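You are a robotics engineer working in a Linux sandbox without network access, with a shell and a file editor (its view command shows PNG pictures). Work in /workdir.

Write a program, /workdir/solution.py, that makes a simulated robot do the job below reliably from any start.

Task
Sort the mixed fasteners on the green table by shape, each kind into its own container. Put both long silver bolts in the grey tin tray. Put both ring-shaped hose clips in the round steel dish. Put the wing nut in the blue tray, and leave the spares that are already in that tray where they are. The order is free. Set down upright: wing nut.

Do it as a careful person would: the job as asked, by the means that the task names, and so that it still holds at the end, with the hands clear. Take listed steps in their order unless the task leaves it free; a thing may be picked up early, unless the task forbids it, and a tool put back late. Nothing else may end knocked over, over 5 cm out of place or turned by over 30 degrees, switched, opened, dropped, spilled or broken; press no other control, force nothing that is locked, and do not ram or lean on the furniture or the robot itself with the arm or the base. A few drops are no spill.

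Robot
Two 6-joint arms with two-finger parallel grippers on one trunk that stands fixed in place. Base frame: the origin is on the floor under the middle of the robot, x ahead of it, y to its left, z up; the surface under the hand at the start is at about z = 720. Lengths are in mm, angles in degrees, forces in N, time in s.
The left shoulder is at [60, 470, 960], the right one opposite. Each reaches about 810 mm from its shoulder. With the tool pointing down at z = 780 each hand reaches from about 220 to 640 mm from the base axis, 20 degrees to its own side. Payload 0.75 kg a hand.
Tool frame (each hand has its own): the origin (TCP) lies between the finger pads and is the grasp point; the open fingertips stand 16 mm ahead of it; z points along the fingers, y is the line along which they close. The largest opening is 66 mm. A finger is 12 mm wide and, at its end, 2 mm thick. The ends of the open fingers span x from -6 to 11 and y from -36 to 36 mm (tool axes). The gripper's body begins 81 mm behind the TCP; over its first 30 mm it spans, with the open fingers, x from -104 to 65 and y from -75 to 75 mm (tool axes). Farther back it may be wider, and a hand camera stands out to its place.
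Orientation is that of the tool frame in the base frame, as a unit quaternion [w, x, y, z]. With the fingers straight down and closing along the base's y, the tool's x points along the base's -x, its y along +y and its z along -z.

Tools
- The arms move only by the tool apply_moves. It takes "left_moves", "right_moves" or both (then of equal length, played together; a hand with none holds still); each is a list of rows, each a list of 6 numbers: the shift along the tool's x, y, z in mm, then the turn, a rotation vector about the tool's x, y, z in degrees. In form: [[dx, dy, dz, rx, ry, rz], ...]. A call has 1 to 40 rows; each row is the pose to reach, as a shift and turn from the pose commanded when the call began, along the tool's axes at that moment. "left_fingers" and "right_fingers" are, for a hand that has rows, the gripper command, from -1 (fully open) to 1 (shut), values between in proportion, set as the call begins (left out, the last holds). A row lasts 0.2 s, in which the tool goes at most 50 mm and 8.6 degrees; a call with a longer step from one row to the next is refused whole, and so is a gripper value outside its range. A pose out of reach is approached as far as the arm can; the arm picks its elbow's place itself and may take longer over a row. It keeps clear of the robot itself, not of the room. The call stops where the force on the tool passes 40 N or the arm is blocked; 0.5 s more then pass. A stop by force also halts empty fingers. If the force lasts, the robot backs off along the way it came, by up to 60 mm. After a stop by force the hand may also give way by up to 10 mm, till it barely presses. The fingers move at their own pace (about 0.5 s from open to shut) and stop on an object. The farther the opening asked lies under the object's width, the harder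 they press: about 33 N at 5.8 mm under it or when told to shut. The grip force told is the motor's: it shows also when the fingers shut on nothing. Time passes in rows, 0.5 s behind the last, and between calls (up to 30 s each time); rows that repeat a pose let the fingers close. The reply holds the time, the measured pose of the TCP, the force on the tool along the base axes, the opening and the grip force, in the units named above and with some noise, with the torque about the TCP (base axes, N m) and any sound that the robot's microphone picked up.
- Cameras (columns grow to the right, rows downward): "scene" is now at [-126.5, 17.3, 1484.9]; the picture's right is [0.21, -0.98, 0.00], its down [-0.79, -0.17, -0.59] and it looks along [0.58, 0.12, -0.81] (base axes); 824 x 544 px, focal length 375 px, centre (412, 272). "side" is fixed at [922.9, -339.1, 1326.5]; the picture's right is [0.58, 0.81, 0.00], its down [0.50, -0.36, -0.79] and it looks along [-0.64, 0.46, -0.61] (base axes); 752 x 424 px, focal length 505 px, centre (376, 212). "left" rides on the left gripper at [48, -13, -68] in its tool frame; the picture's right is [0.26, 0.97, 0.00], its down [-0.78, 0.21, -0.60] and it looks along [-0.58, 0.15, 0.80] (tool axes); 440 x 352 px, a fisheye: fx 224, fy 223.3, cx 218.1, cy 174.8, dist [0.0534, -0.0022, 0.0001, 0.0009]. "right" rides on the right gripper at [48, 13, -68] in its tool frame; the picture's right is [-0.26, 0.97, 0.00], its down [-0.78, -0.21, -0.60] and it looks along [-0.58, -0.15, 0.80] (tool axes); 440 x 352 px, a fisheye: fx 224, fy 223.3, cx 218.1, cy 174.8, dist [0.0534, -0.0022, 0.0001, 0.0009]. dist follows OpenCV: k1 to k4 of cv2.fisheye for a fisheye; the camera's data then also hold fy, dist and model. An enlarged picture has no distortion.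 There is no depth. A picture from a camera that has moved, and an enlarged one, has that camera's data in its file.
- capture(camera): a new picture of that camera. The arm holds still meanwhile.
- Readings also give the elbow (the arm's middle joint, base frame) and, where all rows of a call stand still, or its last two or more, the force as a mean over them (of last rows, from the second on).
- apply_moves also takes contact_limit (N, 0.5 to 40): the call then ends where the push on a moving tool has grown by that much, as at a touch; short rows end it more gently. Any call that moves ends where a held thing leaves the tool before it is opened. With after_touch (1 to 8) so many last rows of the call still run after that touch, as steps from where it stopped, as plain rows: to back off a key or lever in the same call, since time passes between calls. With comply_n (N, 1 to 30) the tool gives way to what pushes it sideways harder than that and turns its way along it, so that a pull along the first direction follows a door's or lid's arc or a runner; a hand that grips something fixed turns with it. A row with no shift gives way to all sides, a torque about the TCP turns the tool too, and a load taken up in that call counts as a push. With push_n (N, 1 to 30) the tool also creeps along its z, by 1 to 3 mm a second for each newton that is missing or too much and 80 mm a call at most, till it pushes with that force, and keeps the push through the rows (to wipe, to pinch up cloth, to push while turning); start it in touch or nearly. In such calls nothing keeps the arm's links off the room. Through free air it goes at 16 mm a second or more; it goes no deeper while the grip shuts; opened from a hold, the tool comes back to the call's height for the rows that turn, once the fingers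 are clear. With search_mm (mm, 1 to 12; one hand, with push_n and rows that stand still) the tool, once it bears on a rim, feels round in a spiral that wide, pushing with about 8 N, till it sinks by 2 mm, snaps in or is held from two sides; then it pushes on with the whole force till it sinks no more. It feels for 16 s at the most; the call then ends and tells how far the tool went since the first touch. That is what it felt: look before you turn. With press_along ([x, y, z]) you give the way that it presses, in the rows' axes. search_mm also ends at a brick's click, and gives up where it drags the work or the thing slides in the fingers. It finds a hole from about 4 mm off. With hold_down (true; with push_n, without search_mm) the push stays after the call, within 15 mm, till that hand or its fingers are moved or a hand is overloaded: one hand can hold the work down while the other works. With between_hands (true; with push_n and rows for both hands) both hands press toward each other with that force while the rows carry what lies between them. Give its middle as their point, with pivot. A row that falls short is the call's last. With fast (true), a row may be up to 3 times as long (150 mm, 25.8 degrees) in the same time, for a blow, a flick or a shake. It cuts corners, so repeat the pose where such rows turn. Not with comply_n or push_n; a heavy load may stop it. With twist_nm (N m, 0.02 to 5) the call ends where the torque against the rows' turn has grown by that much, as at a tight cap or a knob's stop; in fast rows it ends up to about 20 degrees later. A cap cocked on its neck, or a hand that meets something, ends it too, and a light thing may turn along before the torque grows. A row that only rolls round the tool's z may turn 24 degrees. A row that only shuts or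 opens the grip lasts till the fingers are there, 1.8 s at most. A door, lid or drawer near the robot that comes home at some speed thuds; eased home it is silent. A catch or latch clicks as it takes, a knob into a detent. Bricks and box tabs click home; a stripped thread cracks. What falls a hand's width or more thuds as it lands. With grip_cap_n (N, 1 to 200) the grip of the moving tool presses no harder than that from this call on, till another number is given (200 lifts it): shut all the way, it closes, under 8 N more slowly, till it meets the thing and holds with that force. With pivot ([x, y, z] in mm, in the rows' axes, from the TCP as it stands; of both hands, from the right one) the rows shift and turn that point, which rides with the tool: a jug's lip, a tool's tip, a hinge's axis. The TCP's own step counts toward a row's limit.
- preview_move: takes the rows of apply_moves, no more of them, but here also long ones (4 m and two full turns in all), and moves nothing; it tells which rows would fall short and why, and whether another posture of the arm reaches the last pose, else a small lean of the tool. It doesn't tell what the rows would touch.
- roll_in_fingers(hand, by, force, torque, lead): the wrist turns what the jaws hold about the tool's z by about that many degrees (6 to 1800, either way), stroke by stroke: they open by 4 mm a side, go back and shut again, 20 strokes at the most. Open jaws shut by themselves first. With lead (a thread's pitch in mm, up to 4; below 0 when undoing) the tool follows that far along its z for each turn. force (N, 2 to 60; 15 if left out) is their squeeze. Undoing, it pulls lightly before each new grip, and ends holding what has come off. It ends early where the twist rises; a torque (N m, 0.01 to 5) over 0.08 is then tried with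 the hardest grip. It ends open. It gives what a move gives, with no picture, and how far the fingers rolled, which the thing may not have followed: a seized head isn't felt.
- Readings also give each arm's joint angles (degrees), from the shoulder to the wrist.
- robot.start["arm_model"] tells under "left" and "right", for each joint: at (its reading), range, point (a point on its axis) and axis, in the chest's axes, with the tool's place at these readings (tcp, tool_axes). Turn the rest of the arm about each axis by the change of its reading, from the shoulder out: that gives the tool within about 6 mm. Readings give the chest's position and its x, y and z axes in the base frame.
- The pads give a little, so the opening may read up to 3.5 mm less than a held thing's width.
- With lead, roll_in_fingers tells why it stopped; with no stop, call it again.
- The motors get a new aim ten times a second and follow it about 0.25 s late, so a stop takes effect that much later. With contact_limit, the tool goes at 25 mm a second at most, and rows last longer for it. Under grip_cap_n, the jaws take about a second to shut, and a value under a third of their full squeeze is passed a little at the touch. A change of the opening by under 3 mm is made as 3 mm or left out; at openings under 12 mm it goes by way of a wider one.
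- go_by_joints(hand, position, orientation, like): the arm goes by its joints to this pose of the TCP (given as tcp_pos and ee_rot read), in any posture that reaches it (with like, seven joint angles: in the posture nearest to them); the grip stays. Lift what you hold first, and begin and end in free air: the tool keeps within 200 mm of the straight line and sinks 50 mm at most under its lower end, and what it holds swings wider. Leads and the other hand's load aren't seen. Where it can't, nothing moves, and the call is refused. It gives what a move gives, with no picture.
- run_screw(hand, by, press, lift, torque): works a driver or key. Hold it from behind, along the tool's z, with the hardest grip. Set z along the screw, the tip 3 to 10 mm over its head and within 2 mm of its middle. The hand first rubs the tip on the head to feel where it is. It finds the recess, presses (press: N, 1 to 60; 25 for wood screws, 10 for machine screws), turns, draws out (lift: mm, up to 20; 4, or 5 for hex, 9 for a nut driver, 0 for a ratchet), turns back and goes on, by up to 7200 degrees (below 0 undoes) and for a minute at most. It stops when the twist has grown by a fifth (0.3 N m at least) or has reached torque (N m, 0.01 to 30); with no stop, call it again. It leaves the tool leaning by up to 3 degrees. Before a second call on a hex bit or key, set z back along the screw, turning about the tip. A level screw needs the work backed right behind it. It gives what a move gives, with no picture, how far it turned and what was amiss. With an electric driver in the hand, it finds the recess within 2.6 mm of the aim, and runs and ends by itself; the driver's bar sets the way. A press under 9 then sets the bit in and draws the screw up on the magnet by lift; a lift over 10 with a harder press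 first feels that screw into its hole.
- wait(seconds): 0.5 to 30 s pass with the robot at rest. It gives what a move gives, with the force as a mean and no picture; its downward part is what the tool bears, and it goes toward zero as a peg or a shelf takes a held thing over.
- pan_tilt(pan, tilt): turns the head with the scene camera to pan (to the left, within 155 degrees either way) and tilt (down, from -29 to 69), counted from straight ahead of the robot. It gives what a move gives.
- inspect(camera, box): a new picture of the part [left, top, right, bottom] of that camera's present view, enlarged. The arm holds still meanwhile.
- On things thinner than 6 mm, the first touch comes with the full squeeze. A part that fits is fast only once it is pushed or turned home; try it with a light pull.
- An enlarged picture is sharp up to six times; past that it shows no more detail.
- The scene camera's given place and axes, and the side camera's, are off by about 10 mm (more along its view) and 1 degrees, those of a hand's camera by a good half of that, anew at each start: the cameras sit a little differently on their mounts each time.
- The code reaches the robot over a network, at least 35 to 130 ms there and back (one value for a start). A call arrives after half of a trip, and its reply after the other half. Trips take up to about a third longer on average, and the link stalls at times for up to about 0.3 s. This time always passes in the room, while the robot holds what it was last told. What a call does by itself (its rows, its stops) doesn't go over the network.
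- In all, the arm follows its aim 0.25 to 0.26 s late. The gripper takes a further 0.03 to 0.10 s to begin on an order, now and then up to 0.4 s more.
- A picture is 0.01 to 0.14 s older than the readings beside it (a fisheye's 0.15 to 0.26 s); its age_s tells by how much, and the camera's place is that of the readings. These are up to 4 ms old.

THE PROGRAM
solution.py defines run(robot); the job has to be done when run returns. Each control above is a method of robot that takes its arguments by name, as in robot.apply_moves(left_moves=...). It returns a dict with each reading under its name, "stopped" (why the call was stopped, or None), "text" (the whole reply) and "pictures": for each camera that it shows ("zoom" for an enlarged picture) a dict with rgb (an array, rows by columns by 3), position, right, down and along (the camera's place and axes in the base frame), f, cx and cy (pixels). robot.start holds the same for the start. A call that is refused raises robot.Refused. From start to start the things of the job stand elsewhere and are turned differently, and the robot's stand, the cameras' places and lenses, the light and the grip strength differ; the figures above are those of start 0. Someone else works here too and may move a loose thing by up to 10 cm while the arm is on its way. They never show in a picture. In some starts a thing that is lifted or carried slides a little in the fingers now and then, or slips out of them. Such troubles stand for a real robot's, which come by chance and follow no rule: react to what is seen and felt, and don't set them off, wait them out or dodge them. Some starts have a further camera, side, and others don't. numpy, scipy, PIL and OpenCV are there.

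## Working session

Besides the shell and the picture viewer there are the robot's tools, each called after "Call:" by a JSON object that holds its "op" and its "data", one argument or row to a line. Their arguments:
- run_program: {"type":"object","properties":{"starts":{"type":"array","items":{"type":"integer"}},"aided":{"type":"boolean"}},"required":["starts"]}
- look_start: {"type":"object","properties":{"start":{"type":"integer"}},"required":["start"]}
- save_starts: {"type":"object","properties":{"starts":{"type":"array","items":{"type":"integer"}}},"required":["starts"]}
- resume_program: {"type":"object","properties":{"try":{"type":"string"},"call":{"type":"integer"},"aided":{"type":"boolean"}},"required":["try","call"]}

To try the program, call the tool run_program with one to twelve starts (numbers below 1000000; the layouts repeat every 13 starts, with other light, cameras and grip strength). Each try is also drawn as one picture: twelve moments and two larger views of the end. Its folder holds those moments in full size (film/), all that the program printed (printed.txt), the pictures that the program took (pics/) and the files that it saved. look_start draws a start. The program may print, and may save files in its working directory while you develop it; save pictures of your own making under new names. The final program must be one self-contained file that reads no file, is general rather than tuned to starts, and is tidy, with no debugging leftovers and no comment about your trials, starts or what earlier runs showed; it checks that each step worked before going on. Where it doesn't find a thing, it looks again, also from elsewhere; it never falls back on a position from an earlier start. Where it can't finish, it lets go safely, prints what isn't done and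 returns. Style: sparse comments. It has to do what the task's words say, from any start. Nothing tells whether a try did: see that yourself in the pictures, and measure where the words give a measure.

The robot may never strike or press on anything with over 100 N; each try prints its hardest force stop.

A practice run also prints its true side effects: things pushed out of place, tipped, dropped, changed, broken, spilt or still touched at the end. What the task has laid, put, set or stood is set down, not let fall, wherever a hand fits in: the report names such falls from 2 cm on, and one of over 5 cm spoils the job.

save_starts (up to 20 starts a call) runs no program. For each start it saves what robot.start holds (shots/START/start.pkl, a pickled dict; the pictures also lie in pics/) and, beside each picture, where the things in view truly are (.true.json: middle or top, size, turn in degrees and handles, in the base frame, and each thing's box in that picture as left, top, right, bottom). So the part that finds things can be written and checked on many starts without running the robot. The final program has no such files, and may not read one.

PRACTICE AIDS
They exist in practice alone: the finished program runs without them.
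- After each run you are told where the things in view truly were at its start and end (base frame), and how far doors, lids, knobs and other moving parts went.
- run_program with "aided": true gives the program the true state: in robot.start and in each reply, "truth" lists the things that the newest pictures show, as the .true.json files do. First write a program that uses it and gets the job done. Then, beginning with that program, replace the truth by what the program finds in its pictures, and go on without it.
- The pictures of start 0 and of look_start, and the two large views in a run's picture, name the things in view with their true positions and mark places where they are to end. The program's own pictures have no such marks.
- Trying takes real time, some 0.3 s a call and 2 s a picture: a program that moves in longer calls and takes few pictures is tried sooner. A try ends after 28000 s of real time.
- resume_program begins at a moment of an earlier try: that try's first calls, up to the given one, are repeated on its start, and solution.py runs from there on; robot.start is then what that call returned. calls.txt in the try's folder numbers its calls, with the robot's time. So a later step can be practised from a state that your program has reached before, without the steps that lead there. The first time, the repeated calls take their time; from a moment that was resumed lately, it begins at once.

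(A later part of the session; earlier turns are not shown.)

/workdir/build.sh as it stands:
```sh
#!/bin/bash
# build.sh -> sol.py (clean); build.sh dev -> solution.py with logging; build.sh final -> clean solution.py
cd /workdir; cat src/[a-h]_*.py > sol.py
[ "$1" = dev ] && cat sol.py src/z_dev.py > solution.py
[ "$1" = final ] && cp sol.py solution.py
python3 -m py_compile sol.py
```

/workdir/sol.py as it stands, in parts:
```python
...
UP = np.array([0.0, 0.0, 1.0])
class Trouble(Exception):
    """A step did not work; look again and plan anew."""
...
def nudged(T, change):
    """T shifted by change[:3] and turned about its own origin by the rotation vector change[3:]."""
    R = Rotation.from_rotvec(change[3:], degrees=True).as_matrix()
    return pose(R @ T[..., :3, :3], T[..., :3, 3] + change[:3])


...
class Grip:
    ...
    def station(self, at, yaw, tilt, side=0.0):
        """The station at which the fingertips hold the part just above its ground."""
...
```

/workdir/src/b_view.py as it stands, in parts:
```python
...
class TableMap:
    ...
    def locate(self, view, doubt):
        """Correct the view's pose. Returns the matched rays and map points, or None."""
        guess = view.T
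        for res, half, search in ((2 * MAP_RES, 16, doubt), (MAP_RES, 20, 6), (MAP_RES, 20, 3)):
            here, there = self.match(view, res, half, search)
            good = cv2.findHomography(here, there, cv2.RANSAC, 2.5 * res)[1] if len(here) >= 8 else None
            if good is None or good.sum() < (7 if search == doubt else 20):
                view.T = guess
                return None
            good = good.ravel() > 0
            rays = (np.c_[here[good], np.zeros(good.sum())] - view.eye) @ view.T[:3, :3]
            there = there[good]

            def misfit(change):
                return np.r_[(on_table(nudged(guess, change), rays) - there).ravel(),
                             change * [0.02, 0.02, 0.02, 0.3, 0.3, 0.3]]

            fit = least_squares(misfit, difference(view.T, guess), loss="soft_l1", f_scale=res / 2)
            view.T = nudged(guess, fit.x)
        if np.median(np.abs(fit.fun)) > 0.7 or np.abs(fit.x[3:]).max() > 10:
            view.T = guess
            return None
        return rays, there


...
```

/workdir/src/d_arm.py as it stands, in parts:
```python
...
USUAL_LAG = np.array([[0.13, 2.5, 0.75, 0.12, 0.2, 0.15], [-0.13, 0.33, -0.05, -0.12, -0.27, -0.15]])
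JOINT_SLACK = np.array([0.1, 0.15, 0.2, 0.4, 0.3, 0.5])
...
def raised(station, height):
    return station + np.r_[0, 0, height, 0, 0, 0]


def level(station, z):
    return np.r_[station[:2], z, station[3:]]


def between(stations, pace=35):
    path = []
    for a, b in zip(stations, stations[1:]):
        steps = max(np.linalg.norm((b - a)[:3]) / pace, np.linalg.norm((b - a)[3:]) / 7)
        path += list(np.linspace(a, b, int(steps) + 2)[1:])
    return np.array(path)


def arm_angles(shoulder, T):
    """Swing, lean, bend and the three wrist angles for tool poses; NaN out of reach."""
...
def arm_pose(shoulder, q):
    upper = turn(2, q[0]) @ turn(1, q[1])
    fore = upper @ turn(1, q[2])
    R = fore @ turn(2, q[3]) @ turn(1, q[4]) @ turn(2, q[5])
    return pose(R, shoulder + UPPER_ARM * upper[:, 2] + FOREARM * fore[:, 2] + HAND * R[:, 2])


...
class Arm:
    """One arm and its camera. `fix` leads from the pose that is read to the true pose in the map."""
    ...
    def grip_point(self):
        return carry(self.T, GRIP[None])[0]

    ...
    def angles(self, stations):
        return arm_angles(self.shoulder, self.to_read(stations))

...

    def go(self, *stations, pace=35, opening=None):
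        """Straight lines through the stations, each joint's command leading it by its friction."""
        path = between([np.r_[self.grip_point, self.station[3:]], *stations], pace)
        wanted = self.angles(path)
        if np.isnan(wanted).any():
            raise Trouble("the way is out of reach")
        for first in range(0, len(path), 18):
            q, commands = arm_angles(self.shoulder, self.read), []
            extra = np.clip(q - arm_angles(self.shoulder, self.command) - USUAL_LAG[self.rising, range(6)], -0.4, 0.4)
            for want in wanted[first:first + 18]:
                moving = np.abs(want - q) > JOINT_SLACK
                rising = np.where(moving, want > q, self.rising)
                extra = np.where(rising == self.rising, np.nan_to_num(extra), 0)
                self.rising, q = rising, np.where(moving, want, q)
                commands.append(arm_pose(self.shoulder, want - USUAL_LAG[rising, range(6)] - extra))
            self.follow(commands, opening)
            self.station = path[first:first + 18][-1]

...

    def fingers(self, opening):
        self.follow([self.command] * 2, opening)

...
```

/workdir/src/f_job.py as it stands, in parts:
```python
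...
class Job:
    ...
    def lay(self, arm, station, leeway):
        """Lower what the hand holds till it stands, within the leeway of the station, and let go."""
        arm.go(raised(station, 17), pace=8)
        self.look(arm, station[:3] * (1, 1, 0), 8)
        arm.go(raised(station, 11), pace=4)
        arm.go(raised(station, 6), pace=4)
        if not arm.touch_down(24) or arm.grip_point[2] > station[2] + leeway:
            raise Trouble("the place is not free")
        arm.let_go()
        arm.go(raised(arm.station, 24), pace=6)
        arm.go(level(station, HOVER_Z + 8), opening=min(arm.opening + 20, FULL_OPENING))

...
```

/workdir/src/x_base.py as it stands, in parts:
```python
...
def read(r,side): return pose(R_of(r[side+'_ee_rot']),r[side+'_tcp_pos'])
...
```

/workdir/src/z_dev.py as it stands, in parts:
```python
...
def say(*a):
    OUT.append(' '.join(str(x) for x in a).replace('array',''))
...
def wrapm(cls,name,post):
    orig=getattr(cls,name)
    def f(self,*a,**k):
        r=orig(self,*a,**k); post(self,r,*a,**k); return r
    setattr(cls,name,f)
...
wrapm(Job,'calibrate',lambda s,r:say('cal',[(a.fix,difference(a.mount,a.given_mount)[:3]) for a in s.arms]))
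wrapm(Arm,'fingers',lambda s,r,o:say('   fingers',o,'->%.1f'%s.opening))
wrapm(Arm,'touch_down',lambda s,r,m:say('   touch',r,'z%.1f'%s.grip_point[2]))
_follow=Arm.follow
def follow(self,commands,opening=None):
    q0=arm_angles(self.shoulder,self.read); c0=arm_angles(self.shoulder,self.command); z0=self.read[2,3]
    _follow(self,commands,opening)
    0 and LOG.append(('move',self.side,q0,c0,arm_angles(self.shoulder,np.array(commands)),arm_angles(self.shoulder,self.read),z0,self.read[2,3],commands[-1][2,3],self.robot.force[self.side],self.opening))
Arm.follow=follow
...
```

```bash
cd /workdir && python3 - <<'E'
s=open('src/d_arm.py').read()
a=s.index("    def go(self"); b=s.index("    def fingers(")
s=s[:a]+'''    def lag(self, rising):
        """How far each joint usually rests from its command; the shoulder's share grows with the reach."""
        lag = USUAL_LAG[rising, range(6)]
        lag[1] *= 0.4 + self.reach / 830
        return lag

    def go(self, *stations, pace=35, opening=None):
        """Straight lines through the stations, each joint's command leading it by its friction."""
        path = between([np.r_[self.grip_point, self.station[3:]], *stations], pace)
        wanted = self.angles(path)
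        if np.isnan(wanted).any():
            raise Trouble("the way is out of reach")
        for first in range(0, len(path), 18):
            q, commands = arm_angles(self.shoulder, self.read), []
            extra = np.clip(q - arm_angles(self.shoulder, self.command) - self.lag(self.rising, q), -0.4, 0.4)
            for want in wanted[first:first + 18]:
                moving = np.abs(want - q) > JOINT_SLACK
                rising = np.where(moving, want > q, self.rising)
                extra = np.where(rising == self.rising, np.nan_to_num(extra), 0)
                self.rising, q = rising, np.where(moving, want, q)
                commands.append(arm_pose(self.shoulder, want - self.lag(rising, want) - extra))
            self.follow(commands, opening)
            self.station = path[first:first + 18][-1]

    def touch_down(self, most, expected=0.0):
        """Sink till the hand is held up, then lift it just clear. Tells whether it was held up.

        Only the shoulder presses, which keeps the hand from sliding and dragging a tray along.
        """
        start, least = self.read, 0.0
        q = arm_angles(self.shoulder, start)
        lag = q - arm_angles(self.shoulder, self.command)
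        lowering = self.lag(np.ones(6, int), q)[1]
        lag[1] = lag[1] if lag[1] < lowering + 0.5 else lowering

        def lowered(depth):
            return arm_angles(self.shoulder, nudged(start, np.r_[-depth * UP, 0, 0, 0])) - lag

        for depth in np.arange(2, most, 2):
            q = lowered(min(depth, start[2, 3] - self.read[2, 3] + 2))
            q[1] = lowered(depth)[1]
            if np.isnan(q).any():
                break
            self.follow([arm_pose(self.shoulder, q)])
            short = depth - (start[2, 3] - self.read[2, 3])
            least = min(least, short)
            if short > least + (2.5 if self.grip_point[2] < expected + 4 else 6):
                self.unload(q)
                return True
        self.rising[1], self.station = 1, np.r_[self.grip_point, self.station[3:]]
        return False

    def unload(self, command):
        """Raise the shoulder's command through its friction till the hand begins to rise."""
        q, z = arm_angles(self.shoulder, self.read), self.read[2, 3]
        self.rising[1] = 0
        lifting = q[1] - self.lag(self.rising, q)[1]
        for command[1] in np.arange(lifting + 0.6, lifting - 1, -np.degrees(1.5 / self.reach(q))):
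            self.follow([arm_pose(self.shoulder, command)])
            if self.read[2, 3] > z + 0.6:
                break
        self.station = np.r_[self.grip_point, self.station[3:]]

'''+s[b:]
s=s.replace('''    def lag(self, rising):
        """How far each joint usually rests from its command; the shoulder's share grows with the reach."""
        lag = USUAL_LAG[rising, range(6)]
        lag[1] *= 0.4 + self.reach / 830
''','''    def reach(self, q):
        return np.linalg.norm(arm_pose(np.zeros(3), q)[:2, 3])

    def lag(self, rising, q):
        """How far each joint usually rests from its command; the shoulder's lag grows with the reach."""
        lag = USUAL_LAG[rising, range(6)]
        lag[1] *= 0.4 + self.reach(q) / 830
''')
s=s.replace('''        for command[1] in np.arange(lifting + 0.6, lifting - 1, -np.degrees(1.5 / self.reach(q))):
            self.follow([arm_pose(self.shoulder, command)])''','''        for lean in np.arange(lifting + 0.6, lifting - 1, -np.degrees(1.5 / self.reach(q))):
            self.follow([arm_pose(self.shoulder, np.r_[command[0], lean, command[2:]])])''')
open('src/d_arm.py','w').write(s)
s=open('src/b_view.py').read()
s=s.replace("np.abs(fit.x[3:]).max() > 10:","np.abs(fit.x[3:]).max() > min(doubt ** 2 / 50, 10):")
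open('src/b_view.py','w').write(s)
s=open('src/f_job.py').read()
s=s.replace('''        arm.go(raised(station, 11), pace=4)
        arm.go(raised(station, 6), pace=4)
        if not arm.touch_down(24) or''','''        for height in (11, 6):
            arm.go(level(station, min(station[2] + height, arm.grip_point[2] - 2.5)), pace=4)
        if not arm.touch_down(30, station[2]) or''')
open('src/f_job.py','w').write(s)
s=open('src/z_dev.py').read()
s=s.replace("""wrapm(Arm,'touch_down',lambda s,r,m:say('   touch',r,'z%.1f'%s.grip_point[2]))""","""TR=[]
_td=Arm.touch_down
def td(s,m,e=0):
    TR.clear(); p=s.grip_point; r=_td(s,m,e)
    say('   touch',r,'dz%.1f'%(s.grip_point[2]-e),'from %.1f'%(p[2]-e),' '.join('%.1f'%(t[2]-e) for t in TR),'xy',(s.grip_point-p)[:2]); return r
Arm.touch_down=td""")
s=s.replace("    _follow(self,commands,opening)\n","    _follow(self,commands,opening); TR.append(self.grip_point)\n")
s=s.replace("'->%.1f'%s.opening","'->%.1f'%s.opening,s.grip_point")
open('src/z_dev.py','w').write(s)
E
./build.sh dev
```

```text
(no output)
```

Call:
{"op": "run_program", "data": {
  "starts": [22],
  "aided": true
}}

```text
start 22: the program ran to its end; ended at 282 s after 215 calls; force stops 0; side effects: none; picture: runs/018_start22/film.png
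truly, at the start (base frame, mm): bolt middle [330.0, -25.0, 729.0], turned -177.0 degrees; tin scrap tray middle [388.0, -162.0, 731.0], turned -75.0 degrees; bolt middle [506.0, -51.0, 729.0], turned 95.0 degrees; hose clip middle [373.0, 123.0, 726.0], turned 0.0 degrees; steel parts dish middle [428.0, 287.0, 741.0], turned -1.0 degrees; hose clip middle [483.0, 127.0, 726.0], turned 130.0 degrees; wing nut middle [266.0, 157.0, 730.0], turned -11.0 degrees; blue spares tray middle [650.0, 173.0, 731.0], turned -77.0 degrees; spare fibre washer middle [602.0, 224.0, 722.0], turned -90.0 degrees; black test probe middle [625.0, 385.0, 725.0], turned -180.0 degrees; multimeter dial middle [618.0, 485.0, 751.0], turned to -0.0 degrees (shut -48.0, open 48.0); blue spare coil middle [665.0, 233.0, 733.0], turned -70.0 degrees; pink multimeter middle [615.0, 485.0, 738.0], turned 90.0 degrees; spare fibre washer middle [647.0, 158.0, 722.0], turned 27.0 degrees; yellow spare coil middle [665.0, 107.0, 742.0], turned -32.0 degrees; red test probe middle [625.0, 590.0, 725.0], turned 180.0 degrees
truly, at the end (base frame, mm): bolt middle [395.0, -187.0, 731.0], turned -141.0 degrees; tin scrap tray middle [388.0, -162.0, 731.0], turned -75.0 degrees; bolt middle [381.0, -142.0, 731.0], turned 48.0 degrees; hose clip middle [405.0, 286.0, 740.0], turned 29.0 degrees; steel parts dish middle [428.0, 287.0, 741.0], turned -1.0 degrees; hose clip middle [461.0, 285.0, 740.0], turned 102.0 degrees; wing nut middle [634.0, 223.0, 732.0], turned 111.0 degrees; blue spares tray middle [650.0, 173.0, 731.0], turned -77.0 degrees; multimeter dial middle [618.0, 485.0, 751.0], turned to -0.0 degrees (shut -48.0, open 48.0); pliers middle [582.0, -318.0, 728.0], turned 102.0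 degrees; pink multimeter middle [615.0, 485.0, 738.0], turned 90.0 degrees
truly, parts that move: multimeter dial turns from -48 (shut) to 48 (open) degrees: -0 at the start, -0 to -0 on the way, -0 at the end
the bolt has been moved
All parts are in their containers.
```

```bash
cd /workdir && cat runs/018_start22/dev.txt | cut -c1-150 | grep -v survey
```

```text
   fingers 66.0 ->66.0 [337.4 135.1 164.6]
   fingers 66.0 ->66.0 [ 337.7 -134.4  164.9]
cal [(([13.4,  0.4,  1.9,  1.8,  3.3,  0.9]), ([-0.3,  0.6,  5.6])), (([ 6.1, -9.1,  1.3,  0.2, -0.5,  1.2]), ([-6.7,  5.7, -0.9]))]
 plan hose clip left 8 [382. 117.   7. -69.   0.   0.] [413. 277.  21. -35.   0.   0.] lift 54.0
   look 27 z62 err [ 1.9  1.2 -1.7] dfix [ 0.6 -0.2 -0.7  0.1 -0.   0.4] w62.1
   look 29 z27 err [-0.1  0.   0.3] dfix [ 0.1  0.2 -0.5  0.  -0.   0.1] w62.1
   look 33 z7 err [ 0.1 -0.4  0. ] dfix [-0.3 -0.3  0.2  0.   0.1  0.1] w62.1
   fingers 0 ->40.3 [383.4 116.1   7.1]
   look 37 z61 err [ 4.  -5.4  0.6] dfix [-0.8 -4.7 -1.2 -1.2  0.4 -0.1] w40.3
   look 40 z38 err [ 0.3 -0.3  1.3] dfix NOREG w40.3
   touch True dz-0.6 from 6.3 3.7 2.1 -0.7 -1.1 -1.3 -0.8 -0.6 xy [0.8 0.7]
   fingers 52 ->52.4 [414.1 277.3  20.7]
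 plan bolt right 9 [338. -35.   7.   4.   0.   0.] [ 400. -199.    9.   40.    0.    0.] lift 34.0
   look 63 z62 err [ 0.7 -0.9 -0.3] dfix [ 0.9  0.1  0.5 -0.   0.1  0. ] w27.0
>> the bolt has been moved; looking again
 plan bolt right 12 [421. -25.   7.   4.   0.   0.] [ 400. -199.    9.   40.    0.    0.] lift 34.0
   look 74 z62 err [-0.5 -2.5 -3.6] dfix [ 0.5 -0.8 -0.6 -0.3  0.1 -0.1] w27.0
   look 76 z27 err [-0.8  0.1 -1. ] dfix [-0.2  0.   0.2  0.   0.   0.1] w27.0
   look 80 z7 err [1.9 1.6 2. ] dfix [ 0.  -0.2  0.2  0.1 -0.2 -0. ] w27.0
   look 82 z7 err [ 0.4  0.1 -1.1] dfix NOREG w26.9
   fingers 0 ->8.3 [421.8 -24.8   5.8]
   look 86 z40 err [-1.5  3.8 -0.2] dfix [-2.1  0.4 -0.5  0.1 -0.1  0.1] w8.3
   look 89 z25 err [ 0.2 -0.7  0.4] dfix NOREG w8.3
   touch True dz0.6 from 6.3 4.1 2.0 0.8 0.2 -0.0 -0.1 0.2 0.6 xy [1.8 0.8]
   fingers 20 ->20.4 [ 402.6 -196.6    8.6]
 plan hose clip left 15 [488. 111.   7.  31.   0.   0.] [465. 274.  21.  -5.   0.   0.] lift 54.0
   look 113 z62 err [0.6 1.4 0.3] dfix [-2.1  1.6  0.9  1.2  0.3 -0.3] w62.1
   look 115 z27 err [ 1.1 -1.8  1.9] dfix [ 1.  -0.9  0.  -0.3 -0.4  0. ] w62.1
   look 119 z7 err [ 1.   0.4 -0.2] dfix [-0.1  0.   0.1 -0.1 -0.   0.1] w62.1
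   fingers 0 ->39.1 [489.7 111.    6.2]
   look 123 z60 err [ 2.4 -5.2  2.3] dfix [ 0.9 -2.2 -0.7 -1.   0.2  0.1] w39.1
   look 126 z37 err [-1.3  0.1 -0.3] dfix NOREG w39.1
   touch True dz0.4 from 5.5 4.1 3.2 1.8 -0.3 -0.4 0.4 xy [ 3.8 -2.3]
   fingers 52 ->52.0 [469.5 271.3  20.9]
 plan bolt right 19 [511. -65.   8.  98.   0. -12.] [ 388. -152.    9.   50.    0.    0.] lift 34.0
   look 148 z62 err [-2.8 -0.3 -0.9] dfix [ 2.1 -1.5  0.3 -0.   0.1 -0. ] w27.4
   look 150 z28 err [ 0.2 -0.2 -0.1] dfix [ 0.   0.1  0.2 -0.   0.1  0. ] w27.4
   look 154 z8 err [ 2.2 -1.8  2.1] dfix [-0.4 -0.2 -0.2 -0.1  0.1 -0. ] w27.4
   fingers 0 ->8.3 [515.1 -60.1   9.6]
   look 158 z44 err [-0.3  1.2 -0.6] dfix [-0.5  2.1 -0.5  0.3 -0.2  0. ] w8.3
   look 161 z26 err [-0.4  0.5 -0.6] dfix NOREG w8.3
   touch True dz3.7 from 5.5 4.2 3.1 3.1 3.5 3.7 xy [2.8 2.4]
   fingers 20 ->20.2 [ 390.8 -150.    13.4]
 plan wing nut left 50 [276. 147.   8. -13. -20.   0.] [640. 209.  10. 110. -20.   0.] lift 54.0
   look 182 z62 err [0.6 4.6 6.9] dfix [ 1.4  5.2  5.9  1.4 -0.4 -0.6] w30.9
   look 184 z28 err [-1.2 -0.  -0.9] dfix NOREG w30.9
   look 188 z8 err [ 0.1  0.3 -0.8] dfix NOREG w30.9
   fingers 0 ->11.6 [276.7 148.7   7.8]
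   look 192 z62 err [-10.6   5.7  -5.3] dfix [ -2.2 -10.8  -3.7  -2.1   0.6  -1.2] w11.6
   look 195 z27 err [-0.2 -0.9  1.8] dfix NOREG w11.6
   touch True dz3.1 from 7.8 7.7 4.4 3.1 2.2 2.3 2.8 3.1 xy [ 2.5 -0.9]
   fingers 21.6 ->21.6 [644.7 207.1  13.3]
 searched [] in [('bolt', ([ 403., -192.]), 0.28), ('bolt', ([ 382., -149.]), 0.28), ('hose', ([414., 273.]), 0.42), ('hose', ([466., 269.]), 0.35), (
>> All parts are in their containers.
real 300
```

Call:
{"op": "run_program", "data": {
  "starts": [100,101,102,103,104,105,106,107,108,109,110,111],
  "aided": true
}}

```text
start 100: the program ran to its end; ended at 564 s after 264 calls; force stops 0; side effects: none; picture: runs/019_start100/film.png
truly, at the start (base frame, mm): bolt middle [330.0, -25.0, 729.0], turned -177.0 degrees; tin scrap tray middle [388.0, -162.0, 731.0], turned -75.0 degrees; bolt middle [506.0, -51.0, 729.0], turned 95.0 degrees; hose clip middle [373.0, 123.0, 726.0], turned 0.0 degrees; steel parts dish middle [428.0, 287.0, 741.0], turned -1.0 degrees; hose clip middle [483.0, 127.0, 726.0], turned 130.0 degrees; wing nut middle [266.0, 157.0, 730.0], turned -11.0 degrees; blue spares tray middle [650.0, 173.0, 731.0], turned -77.0 degrees; spark plug middle [582.0, -68.0, 728.0], turned 160.0 degrees; clear glass fuse middle [565.0, -190.0, 723.0], turned 110.0 degrees; blown glass fuse middle [595.0, -150.0, 723.0], turned 55.0 degrees; spare fibre washer middle [602.0, 224.0, 722.0], turned -90.0 degrees; copper wire reel middle [653.0, -47.0, 744.0], turned 100.0 degrees; insulating tape middle [645.0, -165.0, 729.0], turned 90.0 degrees; blue spare coil middle [665.0, 233.0, 733.0], turned -70.0 degrees; black test probe middle [625.0, 385.0, 725.0], turned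 -180.0 degrees
truly, at the end (base frame, mm): bolt middle [397.0, -188.0, 731.0], turned -142.0 degrees; tin scrap tray middle [388.0, -162.0, 731.0], turned -75.0 degrees; bolt middle [381.0, -136.0, 731.0], turned 47.0 degrees; hose clip middle [402.0, 288.0, 740.0], turned 31.0 degrees; steel parts dish middle [428.0, 287.0, 741.0], turned -1.0 degrees; hose clip middle [459.0, 288.0, 740.0], turned 98.0 degrees; wing nut middle [628.0, 219.0, 732.0], turned -19.0 degrees; blue spares tray middle [650.0, 173.0, 731.0], turned -77.0 degrees; multimeter dial middle [618.0, 485.0, 751.0], turned to -0.0 degrees (shut -48.0, open 48.0); pliers middle [582.0, -318.0, 728.0], turned 102.0 degrees; pink multimeter middle [615.0, 485.0, 738.0], turned 90.0 degrees; black test probe middle [625.0, 385.0, 725.0], turned -180.0 degrees
truly, parts that move: multimeter dial turns from -48 (shut) to 48 (open) degrees: -0 at the start, -0 to -0 on the way, -0 at the end
the bolt is not where it was
the place is not free
All parts are in their containers.

start 101: the program ran to its end; ended at 1100 s after 542 calls; force stops 0; side effects: stock wing nut tipped; picture: runs/019_start101/film.png
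truly, at the start (base frame, mm): bolt middle [229.0, -95.0, 729.0], turned 70.0 degrees; tin scrap tray middle [355.0, -216.0, 731.0], turned -125.0 degrees; bolt middle [433.0, -75.0, 729.0], turned -77.0 degrees; hose clip middle [383.0, 167.0, 726.0], turned -105.0 degrees; steel parts dish middle [378.0, 296.0, 741.0], turned 77.0 degrees; hose clip middle [290.0, 39.0, 726.0], turned -173.0 degrees; wing nut middle [259.0, 123.0, 730.0], turned -13.0 degrees; blue spares tray middle [628.0, 78.0, 731.0], turned -139.0 degrees; spare fibre washer middle [406.0, 26.0, 720.0], turned 20.0 degrees; black test probe middle [575.0, 335.0, 725.0], turned -180.0 degrees; spark plug middle [532.0, -118.0, 728.0], turned 160.0 degrees; multimeter dial middle [568.0, 435.0, 751.0], turned to -0.0 degrees (shut -48.0, open 48.0); clear glass fuse middle [515.0, -240.0, 723.0], turned 110.0 degrees; pink multimeter middle [565.0, 435.0, 738.0], turned 90.0 degrees; blown glass fuse middle [545.0, -200.0, 723.0], turned 55.0 degrees; spare fibre washer middle [614.0, 107.0, 722.0], turned -146.0 degrees
truly, at the end (base frame, mm): bolt middle [378.0, -204.0, 731.0], turned 92.0 degrees; tin scrap tray middle [355.0, -216.0, 731.0], turned -125.0 degrees; bolt middle [343.0, -241.0, 731.0], turned -62.0 degrees; hose clip middle [345.0, 283.0, 740.0], turned 13.0 degrees; steel parts dish middle [378.0, 296.0, 741.0], turned 77.0 degrees; hose clip middle [402.0, 300.0, 740.0], turned -131.0 degrees; wing nut middle [267.0, 96.0, 725.0], turned 39.0 degrees; blue spares tray middle [628.0, 78.0, 731.0], turned -139.0 degrees; multimeter dial middle [568.0, 435.0, 751.0], turned to -0.0 degrees (shut -48.0, open 48.0); pliers middle [532.0, -368.0, 728.0], turned 102.0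 degrees; pink multimeter middle [565.0, 435.0, 738.0], turned 90.0 degrees; clear glass fuse middle [515.0, -240.0, 723.0], turned 110.0 degrees; black test probe middle [575.0, 335.0, 725.0], turned -180.0 degrees; red test probe middle [575.0, 540.0, 725.0], turned 180.0 degrees; solder reel middle [600.0, -280.0, 733.0], turned 120.0 degrees; top left parts cabinet drawer middle [524.0, 811.0, 968.0], slid to 0.0 (shut 0.0, open 125.0)
truly, parts that move: multimeter dial turns from -48 (shut) to 48 (open) degrees: -0 at the start, -0 to -0 on the way, -0 at the end; top left parts cabinet drawer slides from 0 (shut) to 125 (open) mm: 0 at the start, 0 to 0 on the way, 0 at the end
: stopped in row 5 (left hand): the held thing left the tool
Not done: 1 wing nut(s) not seen in the blue tray

start 102: the program ran to its end; ended at 950 s after 475 calls; force stops 0; side effects: hose clip tipped; hose clip was let fall 4 cm into its place; picture: runs/019_start102/film.png
truly, at the start (base frame, mm): bolt middle [271.0, -87.0, 729.0], turned -178.0 degrees; tin scrap tray middle [433.0, -146.0, 731.0], turned 40.0 degrees; bolt middle [454.0, 44.0, 729.0], turned 15.0 degrees; hose clip middle [293.0, 91.0, 726.0], turned 153.0 degrees; steel parts dish middle [448.0, 303.0, 741.0], turned -171.0 degrees; hose clip middle [428.0, 100.0, 726.0], turned 96.0 degrees; wing nut middle [395.0, 191.0, 730.0], turned -29.0 degrees; blue spares tray middle [662.0, 151.0, 731.0], turned 176.0 degrees; multimeter dial middle [618.0, 485.0, 751.0], turned to -0.0 degrees (shut -48.0, open 48.0); black test probe middle [625.0, 385.0, 725.0], turned -180.0 degrees; pink multimeter middle [615.0, 485.0, 738.0], turned 90.0 degrees; spark plug middle [582.0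, -67.0, 728.0], turned 160.0 degrees; clear glass fuse middle [565.0, -190.0, 723.0], turned 110.0 degrees; blown glass fuse middle [595.0, -150.0, 723.0], turned 55.0 degrees; copper wire reel middle [653.0, -47.0, 744.0], turned 100.0 degrees; insulating tape middle [645.0, -165.0, 729.0], turned 90.0 degrees
truly, at the end (base frame, mm): bolt middle [451.0, -127.0, 731.0], turned 158.0 degrees; tin scrap tray middle [433.0, -146.0, 731.0], turned 40.0 degrees; bolt middle [419.0, -160.0, 731.0], turned 41.0 degrees; hose clip middle [474.0, 301.0, 740.0], turned -145.0 degrees; steel parts dish middle [448.0, 303.0, 741.0], turned -171.0 degrees; hose clip middle [415.0, 231.0, 739.0], turned 139.0 degrees; wing nut middle [620.0, 164.0, 732.0], turned -32.0 degrees; blue spares tray middle [663.0, 150.0, 731.0], turned 176.0 degrees; multimeter dial middle [618.0, 485.0, 751.0], turned to -0.0 degrees (shut -48.0, open 48.0); pink multimeter middle [615.0, 485.0, 738.0], turned 90.0 degrees; pliers middle [582.0, -317.0, 728.0], turned 102.0 degrees; black test probe middle [625.0, 385.0, 725.0], turned -180.0 degrees
truly, parts that move: multimeter dial turns from -48 (shut) to 48 (open) degrees: -0 at the start, -0 to -0 on the way, -0 at the end
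: stopped in row 8 (left hand): the held thing left the tool
the tin tray has been moved
the bolt is not between the fingers
Not done: 1 hose clip(s) not seen in the steel dish

start 103: the program ran to its end; ended at 531 s after 274 calls; force stops 0; side effects: none; picture: runs/019_start103/film.png
truly, at the start (base frame, mm): bolt middle [322.0, -114.0, 729.0], turned -87.0 degrees; tin scrap tray middle [426.0, -183.0, 731.0], turned 101.0 degrees; bolt middle [400.0, -81.0, 729.0], turned -172.0 degrees; hose clip middle [293.0, 122.0, 726.0], turned -32.0 degrees; steel parts dish middle [382.0, 288.0, 741.0], turned -133.0 degrees; hose clip middle [376.0, 120.0, 726.0], turned 180.0 degrees; wing nut middle [420.0, 143.0, 730.0], turned -90.0 degrees; blue spares tray middle [651.0, 121.0, 731.0], turned 9.0 degrees; clear glass fuse middle [565.0, -190.0, 723.0], turned 110.0 degrees; spark plug middle [582.0, -68.0, 728.0], turned 160.0 degrees; blown glass fuse middle [595.0, -150.0, 723.0], turned 55.0 degrees; blue spare coil middle [591.0, 140.0, 733.0], turned 17.0 degrees; black test probe middle [625.0, 385.0, 725.0], turned -180.0 degrees; yellow spare coil middle [644.0, 150.0, 733.0], turned 4.0 degrees; multimeter dial middle [618.0, 485.0, 751.0], turned to -0.0 degrees (shut -48.0, open 48.0); insulating tape middle [645.0, -165.0, 729.0], turned 90.0 degrees
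truly, at the end (base frame, mm): bolt middle [419.0, -157.0, 731.0], turned -143.0 degrees; tin scrap tray middle [426.0, -183.0, 731.0], turned 101.0 degrees; bolt middle [429.0, -201.0, 731.0], turned -133.0 degrees; hose clip middle [359.0, 283.0, 740.0], turned 40.0 degrees; steel parts dish middle [382.0, 288.0, 741.0], turned -133.0 degrees; hose clip middle [396.0, 315.0, 740.0], turned 172.0 degrees; wing nut middle [592.0, 104.0, 732.0], turned -31.0 degrees; blue spares tray middle [651.0, 121.0, 731.0], turned 9.0 degrees; multimeter dial middle [618.0, 485.0, 751.0], turned to -0.0 degrees (shut -48.0, open 48.0); pliers middle [582.0, -318.0, 728.0], turned 102.0 degrees; pink multimeter middle [615.0, 485.0, 738.0], turned 90.0 degrees
truly, parts that move: multimeter dial turns from -48 (shut) to 48 (open) degrees: -0 at the start, -0 to -0 on the way, -0 at the end
the hose clip has been moved
the place is not free
All parts are in their containers.

start 104: the program ran to its end; ended at 416 s after 217 calls; force stops 0; side effects: none; picture: runs/019_start104/film.png
truly, at the start (base frame, mm): bolt middle [330.0, 65.0, 729.0], turned -72.0 degrees; tin scrap tray middle [449.0, -108.0, 731.0], turned -15.0 degrees; bolt middle [470.0, 35.0, 729.0], turned -180.0 degrees; hose clip middle [304.0, 246.0, 726.0], turned -118.0 degrees; steel parts dish middle [433.0, 237.0, 741.0], turned 89.0 degrees; hose clip middle [460.0, 100.0, 726.0], turned 66.0 degrees; wing nut middle [265.0, 62.0, 730.0], turned -146.0 degrees; blue spares tray middle [624.0, 133.0, 731.0], turned -114.0 degrees; spark plug middle [582.0, -67.0, 728.0], turned 160.0 degrees; clear glass fuse middle [565.0, -190.0, 723.0], turned 110.0 degrees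; blown glass fuse middle [595.0, -150.0, 723.0], turned 55.0 degrees; copper wire reel middle [653.0, -47.0, 744.0], turned 100.0 degrees; spare fibre washer middle [589.0, 261.0, 720.0], turned -106.0 degrees; insulating tape middle [645.0, -165.0, 729.0], turned 90.0 degrees; spare fibre washer middle [599.0, 154.0, 722.0], turned -121.0 degrees; yellow spare coil middle [647.0, 116.0, 733.0], turned -122.0 degrees
truly, at the end (base frame, mm): bolt middle [475.0, -120.0, 731.0], turned -132.0 degrees; tin scrap tray middle [450.0, -107.0, 731.0], turned -15.0 degrees; bolt middle [429.0, -100.0, 731.0], turned -152.0 degrees; hose clip middle [433.0, 201.0, 740.0], turned 174.0 degrees; steel parts dish middle [433.0, 237.0, 741.0], turned 89.0 degrees; hose clip middle [428.0, 258.0, 740.0], turned 63.0 degrees; wing nut middle [591.0, 108.0, 732.0], turned -31.0 degrees; blue spares tray middle [624.0, 133.0, 731.0], turned -114.0 degrees; multimeter dial middle [618.0, 485.0, 751.0], turned to -0.0 degrees (shut -48.0, open 48.0); pliers middle [582.0, -317.0, 728.0], turned 102.0 degrees; pink multimeter middle [615.0, 485.0, 738.0], turned 90.0 degrees; spare fibre washer middle [589.0, 261.0, 720.0], turned -106.0 degrees; black test probe middle [625.0, 385.0, 725.0], turned -180.0 degrees
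truly, parts that move: multimeter dial turns from -48 (shut) to 48 (open) degrees: -0 at the start, -0 to -0 on the way, -0 at the end
All parts are in their containers.

start 105: the simulator could not run this start; take another

start 106: the program did not end by itself; ended at 17 s after 17 calls; force stops 0; side effects: none; picture: runs/019_start106/film.png
truly, at the start (base frame, mm): bolt middle [273.0, 27.0, 729.0], turned -110.0 degrees; tin scrap tray middle [388.0, -118.0, 731.0], turned -164.0 degrees; bolt middle [490.0, 24.0, 729.0], turned -7.0 degrees; hose clip middle [353.0, 278.0, 726.0], turned 75.0 degrees; steel parts dish middle [526.0, 259.0, 744.0], turned -7.0 degrees; hose clip middle [429.0, 141.0, 726.0], turned 91.0 degrees; wing nut middle [324.0, 36.0, 730.0], turned -179.0 degrees; blue spares tray middle [595.0, 80.0, 731.0], turned 90.0 degrees; yellow spare coil middle [567.0, 79.0, 733.0], turned 84.0 degrees; blue spare coil middle [567.0, 25.0, 733.0], turned 98.0 degrees; spark plug middle [582.0, -67.0, 728.0], turned 160.0 degrees; black test probe middle [625.0, 385.0, 725.0], turned -180.0 degrees; clear glass fuse middle [565.0, -190.0, 723.0], turned 110.0 degrees; spare fibre washer middle [626.0, 71.0, 722.0], turned 83.0 degrees; multimeter dial middle [618.0, 485.0, 751.0], turned to -0.0 degrees (shut -48.0, open 48.0); blown glass fuse middle [595.0, -150.0, 723.0], turned 55.0 degrees
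truly, at the end (base frame, mm): bolt middle [273.0, 27.0, 729.0], turned -110.0 degrees; tin scrap tray middle [388.0, -118.0, 731.0], turned -164.0 degrees; bolt middle [490.0, 24.0, 729.0], turned -7.0 degrees; hose clip middle [353.0, 278.0, 726.0], turned 75.0 degrees; steel parts dish middle [526.0, 259.0, 744.0], turned -7.0 degrees; hose clip middle [429.0, 141.0, 726.0], turned 91.0 degrees; wing nut middle [324.0, 36.0, 730.0], turned -179.0 degrees; blue spares tray middle [595.0, 80.0, 731.0], turned 90.0 degrees; spark plug middle [582.0, -67.0, 728.0], turned 160.0 degrees; blown glass fuse middle [595.0, -150.0, 723.0], turned 55.0 degrees; blue spare coil middle [567.0, 25.0, 733.0], turned 98.0 degrees; insulating tape middle [645.0, -165.0, 729.0], turned 90.0 degrees; yellow spare coil middle [567.0, 79.0, 733.0], turned 84.0 degrees; pliers middle [582.0, -317.0, 728.0], turned 102.0 degrees; copper wire reel middle [653.0, -47.0, 744.0], turned 100.0 degrees; solder reel middle [650.0, -230.0, 733.0], turned 120.0 degrees
truly, parts that move: multimeter dial turns from -48 (shut) to 48 (open) degrees: -0 at the start, -0 to -0 on the way, -0 at the end

start 107: the program did not end by itself; ended at 29 s after 17 calls; force stops 0; side effects: none; picture: runs/019_start107/film.png
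truly, at the start (base frame, mm): bolt middle [268.0, -183.0, 729.0], turned -136.0 degrees; tin scrap tray middle [429.0, -291.0, 731.0], turned 92.0 degrees; bolt middle [397.0, -50.0, 729.0], turned -20.0 degrees; hose clip middle [300.0, 161.0, 726.0], turned 141.0 degrees; steel parts dish middle [435.0, 169.0, 741.0], turned 167.0 degrees; hose clip middle [280.0, 1.0, 726.0], turned 13.0 degrees; wing nut middle [234.0, -110.0, 730.0], turned -5.0 degrees; blue spares tray middle [601.0, -17.0, 731.0], turned 11.0 degrees; spark plug middle [532.0, -167.0, 728.0], turned 160.0 degrees; clear glass fuse middle [515.0, -290.0, 723.0], turned 110.0 degrees; blown glass fuse middle [545.0, -250.0, 723.0], turned 55.0 degrees; blue spare coil middle [541.0, 0.0, 733.0], turned 19.0 degrees; copper wire reel middle [603.0, -147.0, 744.0], turned 100.0 degrees; insulating tape middle [595.0, -265.0, 729.0], turned 90.0 degrees; spare fibre washer middle [554.0, -60.0, 722.0], turned 16.0 degrees; yellow spare coil middle [594.0, 11.0, 733.0], turned 5.0 degrees
truly, at the end (base frame, mm): bolt middle [268.0, -183.0, 729.0], turned -136.0 degrees; tin scrap tray middle [429.0, -291.0, 731.0], turned 92.0 degrees; bolt middle [397.0, -50.0, 729.0], turned -20.0 degrees; hose clip middle [300.0, 161.0, 726.0], turned 141.0 degrees; steel parts dish middle [435.0, 169.0, 741.0], turned 167.0 degrees; hose clip middle [280.0, 1.0, 726.0], turned 13.0 degrees; wing nut middle [234.0, -110.0, 730.0], turned -5.0 degrees; blue spares tray middle [601.0, -17.0, 731.0], turned 11.0 degrees; spark plug middle [532.0, -167.0, 728.0], turned 160.0 degrees; spare fibre washer middle [554.0, -60.0, 722.0], turned 16.0 degrees; blue spare coil middle [541.0, 0.0, 733.0], turned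 19.0 degrees; clear glass fuse middle [515.0, -290.0, 723.0], turned 110.0 degrees; blown glass fuse middle [545.0, -250.0, 723.0], turned 55.0 degrees; copper wire reel middle [603.0, -147.0, 744.0], turned 100.0 degrees; spare fibre washer middle [598.0, -49.0, 722.0], turned 4.0 degrees; yellow spare coil middle [594.0, 11.0, 733.0], turned 5.0 degrees
truly, parts that move: multimeter dial turns from -48 (shut) to 48 (open) degrees: -0 at the start, -0 to -0 on the way, -0 at the end; top left parts cabinet drawer slides from 0 (shut) to 125 (open) mm: 0 at the start, 0 to 0 on the way, 0 at the end; second left parts cabinet drawer slides from 0 (shut) to 125 (open) mm: 0 at the start, 0 to 0 on the way, 0 at the end

start 108: the program did not end by itself; ended at 273 s after 137 calls; force stops 0; side effects: none; picture: runs/019_start108/film.png
truly, at the start (base frame, mm): bolt middle [230.0, -33.0, 729.0], turned 87.0 degrees; tin scrap tray middle [354.0, -166.0, 731.0], turned 76.0 degrees; bolt middle [398.0, -45.0, 729.0], turned 129.0 degrees; hose clip middle [300.0, 168.0, 726.0], turned -100.0 degrees; steel parts dish middle [359.0, 308.0, 741.0], turned -65.0 degrees; hose clip middle [391.0, 49.0, 726.0], turned -52.0 degrees; wing nut middle [451.0, 113.0, 730.0], turned -85.0 degrees; blue spares tray middle [592.0, 82.0, 731.0], turned 10.0 degrees; blue spare coil middle [532.0, 100.0, 733.0], turned 18.0 degrees; spark plug middle [532.0, -68.0, 728.0], turned 160.0 degrees; clear glass fuse middle [515.0, -190.0, 723.0], turned 110.0 degrees; spare fibre washer middle [544.0, 40.0, 722.0], turned 15.0 degrees; yellow spare coil middle [585.0, 110.0, 733.0], turned 4.0 degrees; blown glass fuse middle [545.0, -150.0, 723.0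], turned 55.0 degrees; copper wire reel middle [603.0, -47.0, 744.0], turned 100.0 degrees; spare fibre washer middle [589.0, 50.0, 722.0], turned 3.0 degrees
truly, at the end (base frame, mm): bolt middle [230.0, -33.0, 729.0], turned 87.0 degrees; tin scrap tray middle [354.0, -166.0, 731.0], turned 76.0 degrees; bolt middle [361.0, -141.0, 731.0], turned -172.0 degrees; hose clip middle [369.0, 284.0, 740.0], turned -98.0 degrees; steel parts dish middle [359.0, 308.0, 741.0], turned -65.0 degrees; hose clip middle [352.0, 333.0, 740.0], turned -124.0 degrees; wing nut middle [451.0, 113.0, 730.0], turned -85.0 degrees; blue spares tray middle [592.0, 82.0, 731.0], turned 10.0 degrees; multimeter dial middle [568.0, 485.0, 751.0], turned to -0.0 degrees (shut -48.0, open 48.0); pliers middle [532.0, -318.0, 728.0], turned 102.0 degrees; pink multimeter middle [565.0, 485.0, 738.0], turned 90.0 degrees; black test probe middle [575.0, 385.0, 725.0], turned -180.0 degrees; clear glass fuse middle [515.0, -190.0, 723.0], turned 110.0 degrees; red test probe middle [575.0, 590.0, 725.0], turned 180.0 degrees; solder reel middle [600.0, -230.0, 733.0], turned 120.0 degrees
truly, parts that move: multimeter dial turns from -48 (shut) to 48 (open) degrees: -0 at the start, -0 to -0 on the way, -0 at the end

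start 109: the program ran to its end; ended at 661 s after 332 calls; force stops 0; side effects: none; picture: runs/019_start109/film.png
truly, at the start (base frame, mm): bolt middle [219.0, -11.0, 729.0], turned 92.0 degrees; tin scrap tray middle [339.0, -226.0, 731.0], turned 138.0 degrees; bolt middle [439.0, -32.0, 729.0], turned -32.0 degrees; hose clip middle [318.0, 101.0, 726.0], turned -93.0 degrees; steel parts dish middle [385.0, 259.0, 741.0], turned -6.0 degrees; hose clip middle [409.0, 132.0, 726.0], turned -104.0 degrees; wing nut middle [341.0, -38.0, 730.0], turned 34.0 degrees; blue spares tray middle [580.0, 72.0, 732.0], turned -120.0 degrees; spark plug middle [532.0, -117.0, 728.0], turned 160.0 degrees; clear glass fuse middle [515.0, -240.0, 723.0], turned 110.0 degrees; blown glass fuse middle [545.0, -200.0, 723.0], turned 55.0 degrees; copper wire reel middle [603.0, -97.0, 744.0], turned 100.0 degrees; insulating tape middle [595.0, -215.0, 729.0], turned 90.0 degrees; spare fibre washer middle [558.0, 95.0, 724.0], turned -127.0 degrees; solder reel middle [600.0, -280.0, 733.0], turned 120.0 degrees; black test probe middle [575.0, 335.0, 725.0], turned -180.0 degrees
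truly, at the end (base frame, mm): bolt middle [324.0, -204.0, 730.0], turned 80.0 degrees; tin scrap tray middle [339.0, -226.0, 731.0], turned 138.0 degrees; bolt middle [359.0, -243.0, 731.0], turned 39.0 degrees; hose clip middle [395.0, 231.0, 740.0], turned -105.0 degrees; steel parts dish middle [385.0, 259.0, 741.0], turned -6.0 degrees; hose clip middle [364.0, 269.0, 740.0], turned -126.0 degrees; wing nut middle [551.0, 51.0, 732.0], turned 141.0 degrees; blue spares tray middle [580.0, 72.0, 731.0], turned -120.0 degrees; pliers middle [532.0, -367.0, 728.0], turned 102.0 degrees; multimeter dial middle [568.0, 435.0, 751.0], turned to -0.0 degrees (shut -48.0, open 48.0); pink multimeter middle [565.0, 435.0, 738.0], turned 90.0 degrees; clear glass fuse middle [515.0, -240.0, 723.0], turned 110.0 degrees; red test probe middle [575.0, 540.0, 725.0], turned -180.0 degrees; black test probe middle [575.0, 335.0, 725.0], turned -180.0 degrees; solder reel middle [600.0, -280.0, 733.0], turned 120.0 degrees; top left parts cabinet drawer middle [524.0, 811.0, 968.0], slid to 0.0 (shut 0.0, open 125.0)
truly, parts that move: multimeter dial turns from -48 (shut) to 48 (open) degrees: -0 at the start, -0 to -0 on the way, -0 at the end; top left parts cabinet drawer slides from 0 (shut) to 125 (open) mm: 0 at the start, 0 to 0 on the way, 0 at the end
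the hose clip has been moved
: stopped in row 7 (left hand): the held thing left the tool
: stopped in row 7 (left hand): the held thing left the tool
the bolt is not where it was
the bolt has been moved
the bolt has been moved
All parts are in their containers.

start 110: the program ran to its end; ended at 424 s after 212 calls; force stops 0; side effects: none; picture: runs/019_start110/film.png
truly, at the start (base frame, mm): bolt middle [320.0, -180.0, 729.0], turned 0.0 degrees; tin scrap tray middle [430.0, -130.0, 731.0], turned 90.0 degrees; bolt middle [333.0, 27.0, 729.0], turned -37.0 degrees; hose clip middle [297.0, 248.0, 726.0], turned 92.0 degrees; steel parts dish middle [418.0, 265.0, 741.0], turned 177.0 degrees; hose clip middle [412.0, 43.0, 726.0], turned 144.0 degrees; wing nut middle [359.0, -28.0, 730.0], turned -6.0 degrees; blue spares tray middle [616.0, 87.0, 731.0], turned 131.0 degrees; spark plug middle [532.0, -117.0, 728.0], turned 160.0 degrees; clear glass fuse middle [515.0, -240.0, 723.0], turned 110.0 degrees; blown glass fuse middle [545.0, -200.0, 723.0], turned 55.0 degrees; black test probe middle [575.0, 335.0, 725.0], turned -180.0 degrees; copper wire reel middle [603.0, -97.0, 744.0], turned 100.0 degrees; yellow spare coil middle [596.0, 67.0, 733.0], turned 125.0 degrees; multimeter dial middle [568.0, 435.0, 751.0], turned to -0.0 degrees (shut -48.0, open 48.0); insulating tape middle [595.0, -215.0, 729.0], turned 90.0 degrees
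truly, at the end (base frame, mm): bolt middle [431.0, -100.0, 731.0], turned 29.0 degrees; tin scrap tray middle [430.0, -130.0, 731.0], turned 90.0 degrees; bolt middle [432.0, -150.0, 731.0], turned -131.0 degrees; hose clip middle [408.0, 284.0, 740.0], turned 78.0 degrees; steel parts dish middle [418.0, 265.0, 741.0], turned 177.0 degrees; hose clip middle [419.0, 229.0, 740.0], turned -179.0 degrees; wing nut middle [573.0, 106.0, 732.0], turned -29.0 degrees; blue spares tray middle [616.0, 87.0, 731.0], turned 131.0 degrees; multimeter dial middle [568.0, 435.0, 751.0], turned to -0.0 degrees (shut -48.0, open 48.0); pliers middle [532.0, -367.0, 728.0], turned 102.0 degrees; pink multimeter middle [565.0, 435.0, 738.0], turned 90.0 degrees; clear glass fuse middle [515.0, -240.0, 723.0], turned 110.0 degrees; black test probe middle [575.0, 335.0, 725.0], turned -180.0 degrees; red test probe middle [575.0, 540.0, 725.0], turned -180.0 degrees; solder reel middle [600.0, -280.0, 733.0], turned 120.0 degrees; top left parts cabinet drawer middle [524.0, 811.0, 968.0], slid to 0.0 (shut 0.0, open 125.0)
truly, parts that move: multimeter dial turns from -48 (shut) to 48 (open) degrees: -0 at the start, -0 to -0 on the way, -0 at the end; top left parts cabinet drawer slides from 0 (shut) to 125 (open) mm: 0 at the start, 0 to 0 on the way, 0 at the end
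All parts are in their containers.

start 111: the program ran to its end; ended at 442 s after 206 calls; force stops 0; side effects: none; picture: runs/019_start111/film.png
truly, at the start (base frame, mm): bolt middle [255.0, -123.0, 729.0], turned -86.0 degrees; tin scrap tray middle [399.0, -158.0, 731.0], turned -55.0 degrees; bolt middle [292.0, -42.0, 729.0], turned -107.0 degrees; hose clip middle [271.0, 66.0, 726.0], turned -10.0 degrees; steel parts dish middle [368.0, 367.0, 741.0], turned -140.0 degrees; hose clip middle [390.0, 116.0, 726.0], turned -179.0 degrees; wing nut middle [396.0, 174.0, 730.0], turned 125.0 degrees; blue spares tray middle [635.0, 113.0, 731.0], turned -122.0 degrees; spark plug middle [532.0, -67.0, 728.0], turned 160.0 degrees; clear glass fuse middle [515.0, -190.0, 723.0], turned 110.0 degrees; blown glass fuse middle [545.0, -150.0, 723.0], turned 55.0 degrees; copper wire reel middle [603.0, -47.0, 744.0], turned 100.0 degrees; insulating tape middle [595.0, -165.0, 729.0], turned 90.0 degrees; spare fibre washer middle [580.0, 85.0, 722.0], turned -92.0 degrees; flux pot lid middle [635.0, -105.0, 723.0], turned 90.0 degrees; solder reel middle [600.0, -230.0, 733.0], turned 120.0 degrees
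truly, at the end (base frame, mm): bolt middle [411.0, -175.0, 731.0], turned -113.0 degrees; tin scrap tray middle [399.0, -158.0, 731.0], turned -55.0 degrees; bolt middle [387.0, -141.0, 731.0], turned -131.0 degrees; hose clip middle [339.0, 369.0, 740.0], turned 70.0 degrees; steel parts dish middle [368.0, 367.0, 741.0], turned -140.0 degrees; hose clip middle [395.0, 369.0, 740.0], turned -133.0 degrees; wing nut middle [644.0, 158.0, 732.0], turned 160.0 degrees; blue spares tray middle [635.0, 113.0, 731.0], turned -122.0 degrees; multimeter dial middle [568.0, 485.0, 751.0], turned to -0.0 degrees (shut -48.0, open 48.0); pink multimeter middle [565.0, 485.0, 738.0], turned 90.0 degrees; pliers middle [532.0, -317.0, 728.0], turned 102.0 degrees; black test probe middle [575.0, 385.0, 725.0], turned -180.0 degrees; red test probe middle [575.0, 590.0, 725.0], turned -180.0 degrees; clear glass fuse middle [515.0, -190.0, 723.0], turned 110.0 degrees
truly, parts that move: multimeter dial turns from -48 (shut) to 48 (open) degrees: -0 at the start, -0 to -0 on the way, -0 at the end
All parts are in their containers.
```

```bash
cd /workdir; for s in 106 107 108; do echo == $s; ls runs/019_start$s; cat runs/019_start$s/printed.txt | tail -5; tail -2 runs/019_start$s/calls.txt | cut -c1-200; done; dmesg 2>/dev/null | tail -5; free -m; cat /sys/fs/cgroup/memory.max /sys/fs/cgroup/memory.peak /sys/fs/cgroup/memory.events 2>/dev/null; nproc; for s in 100 101 102 103 104 109 110 111; do tail -1 runs/019_start$s/dev.txt; done; df -h . | tail -1
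```

```text
== 106
calls.txt
film
film.png
pics
printed.txt
solution.py
16 16.6 s apply_moves
17 16.6 s capture
== 107
calls.txt
film
film.png
pics
printed.txt
solution.py
16 29.0 s apply_moves
17 29.1 s capture
== 108
calls.txt
film
film.png
pics
printed.txt
solution.py
136 272.4 s inspect
137 273.0 s inspect
               total        used        free      shared  buff/cache   available
Mem:            3984         356        3095          13         759        3628
Swap:              0           0           0
2
real 1310
real 1801
real 1817
real 1321
real 1184
real 1484
real 1256
real 1178
/dev/vda        252G  4.6G   77G   6% /
```

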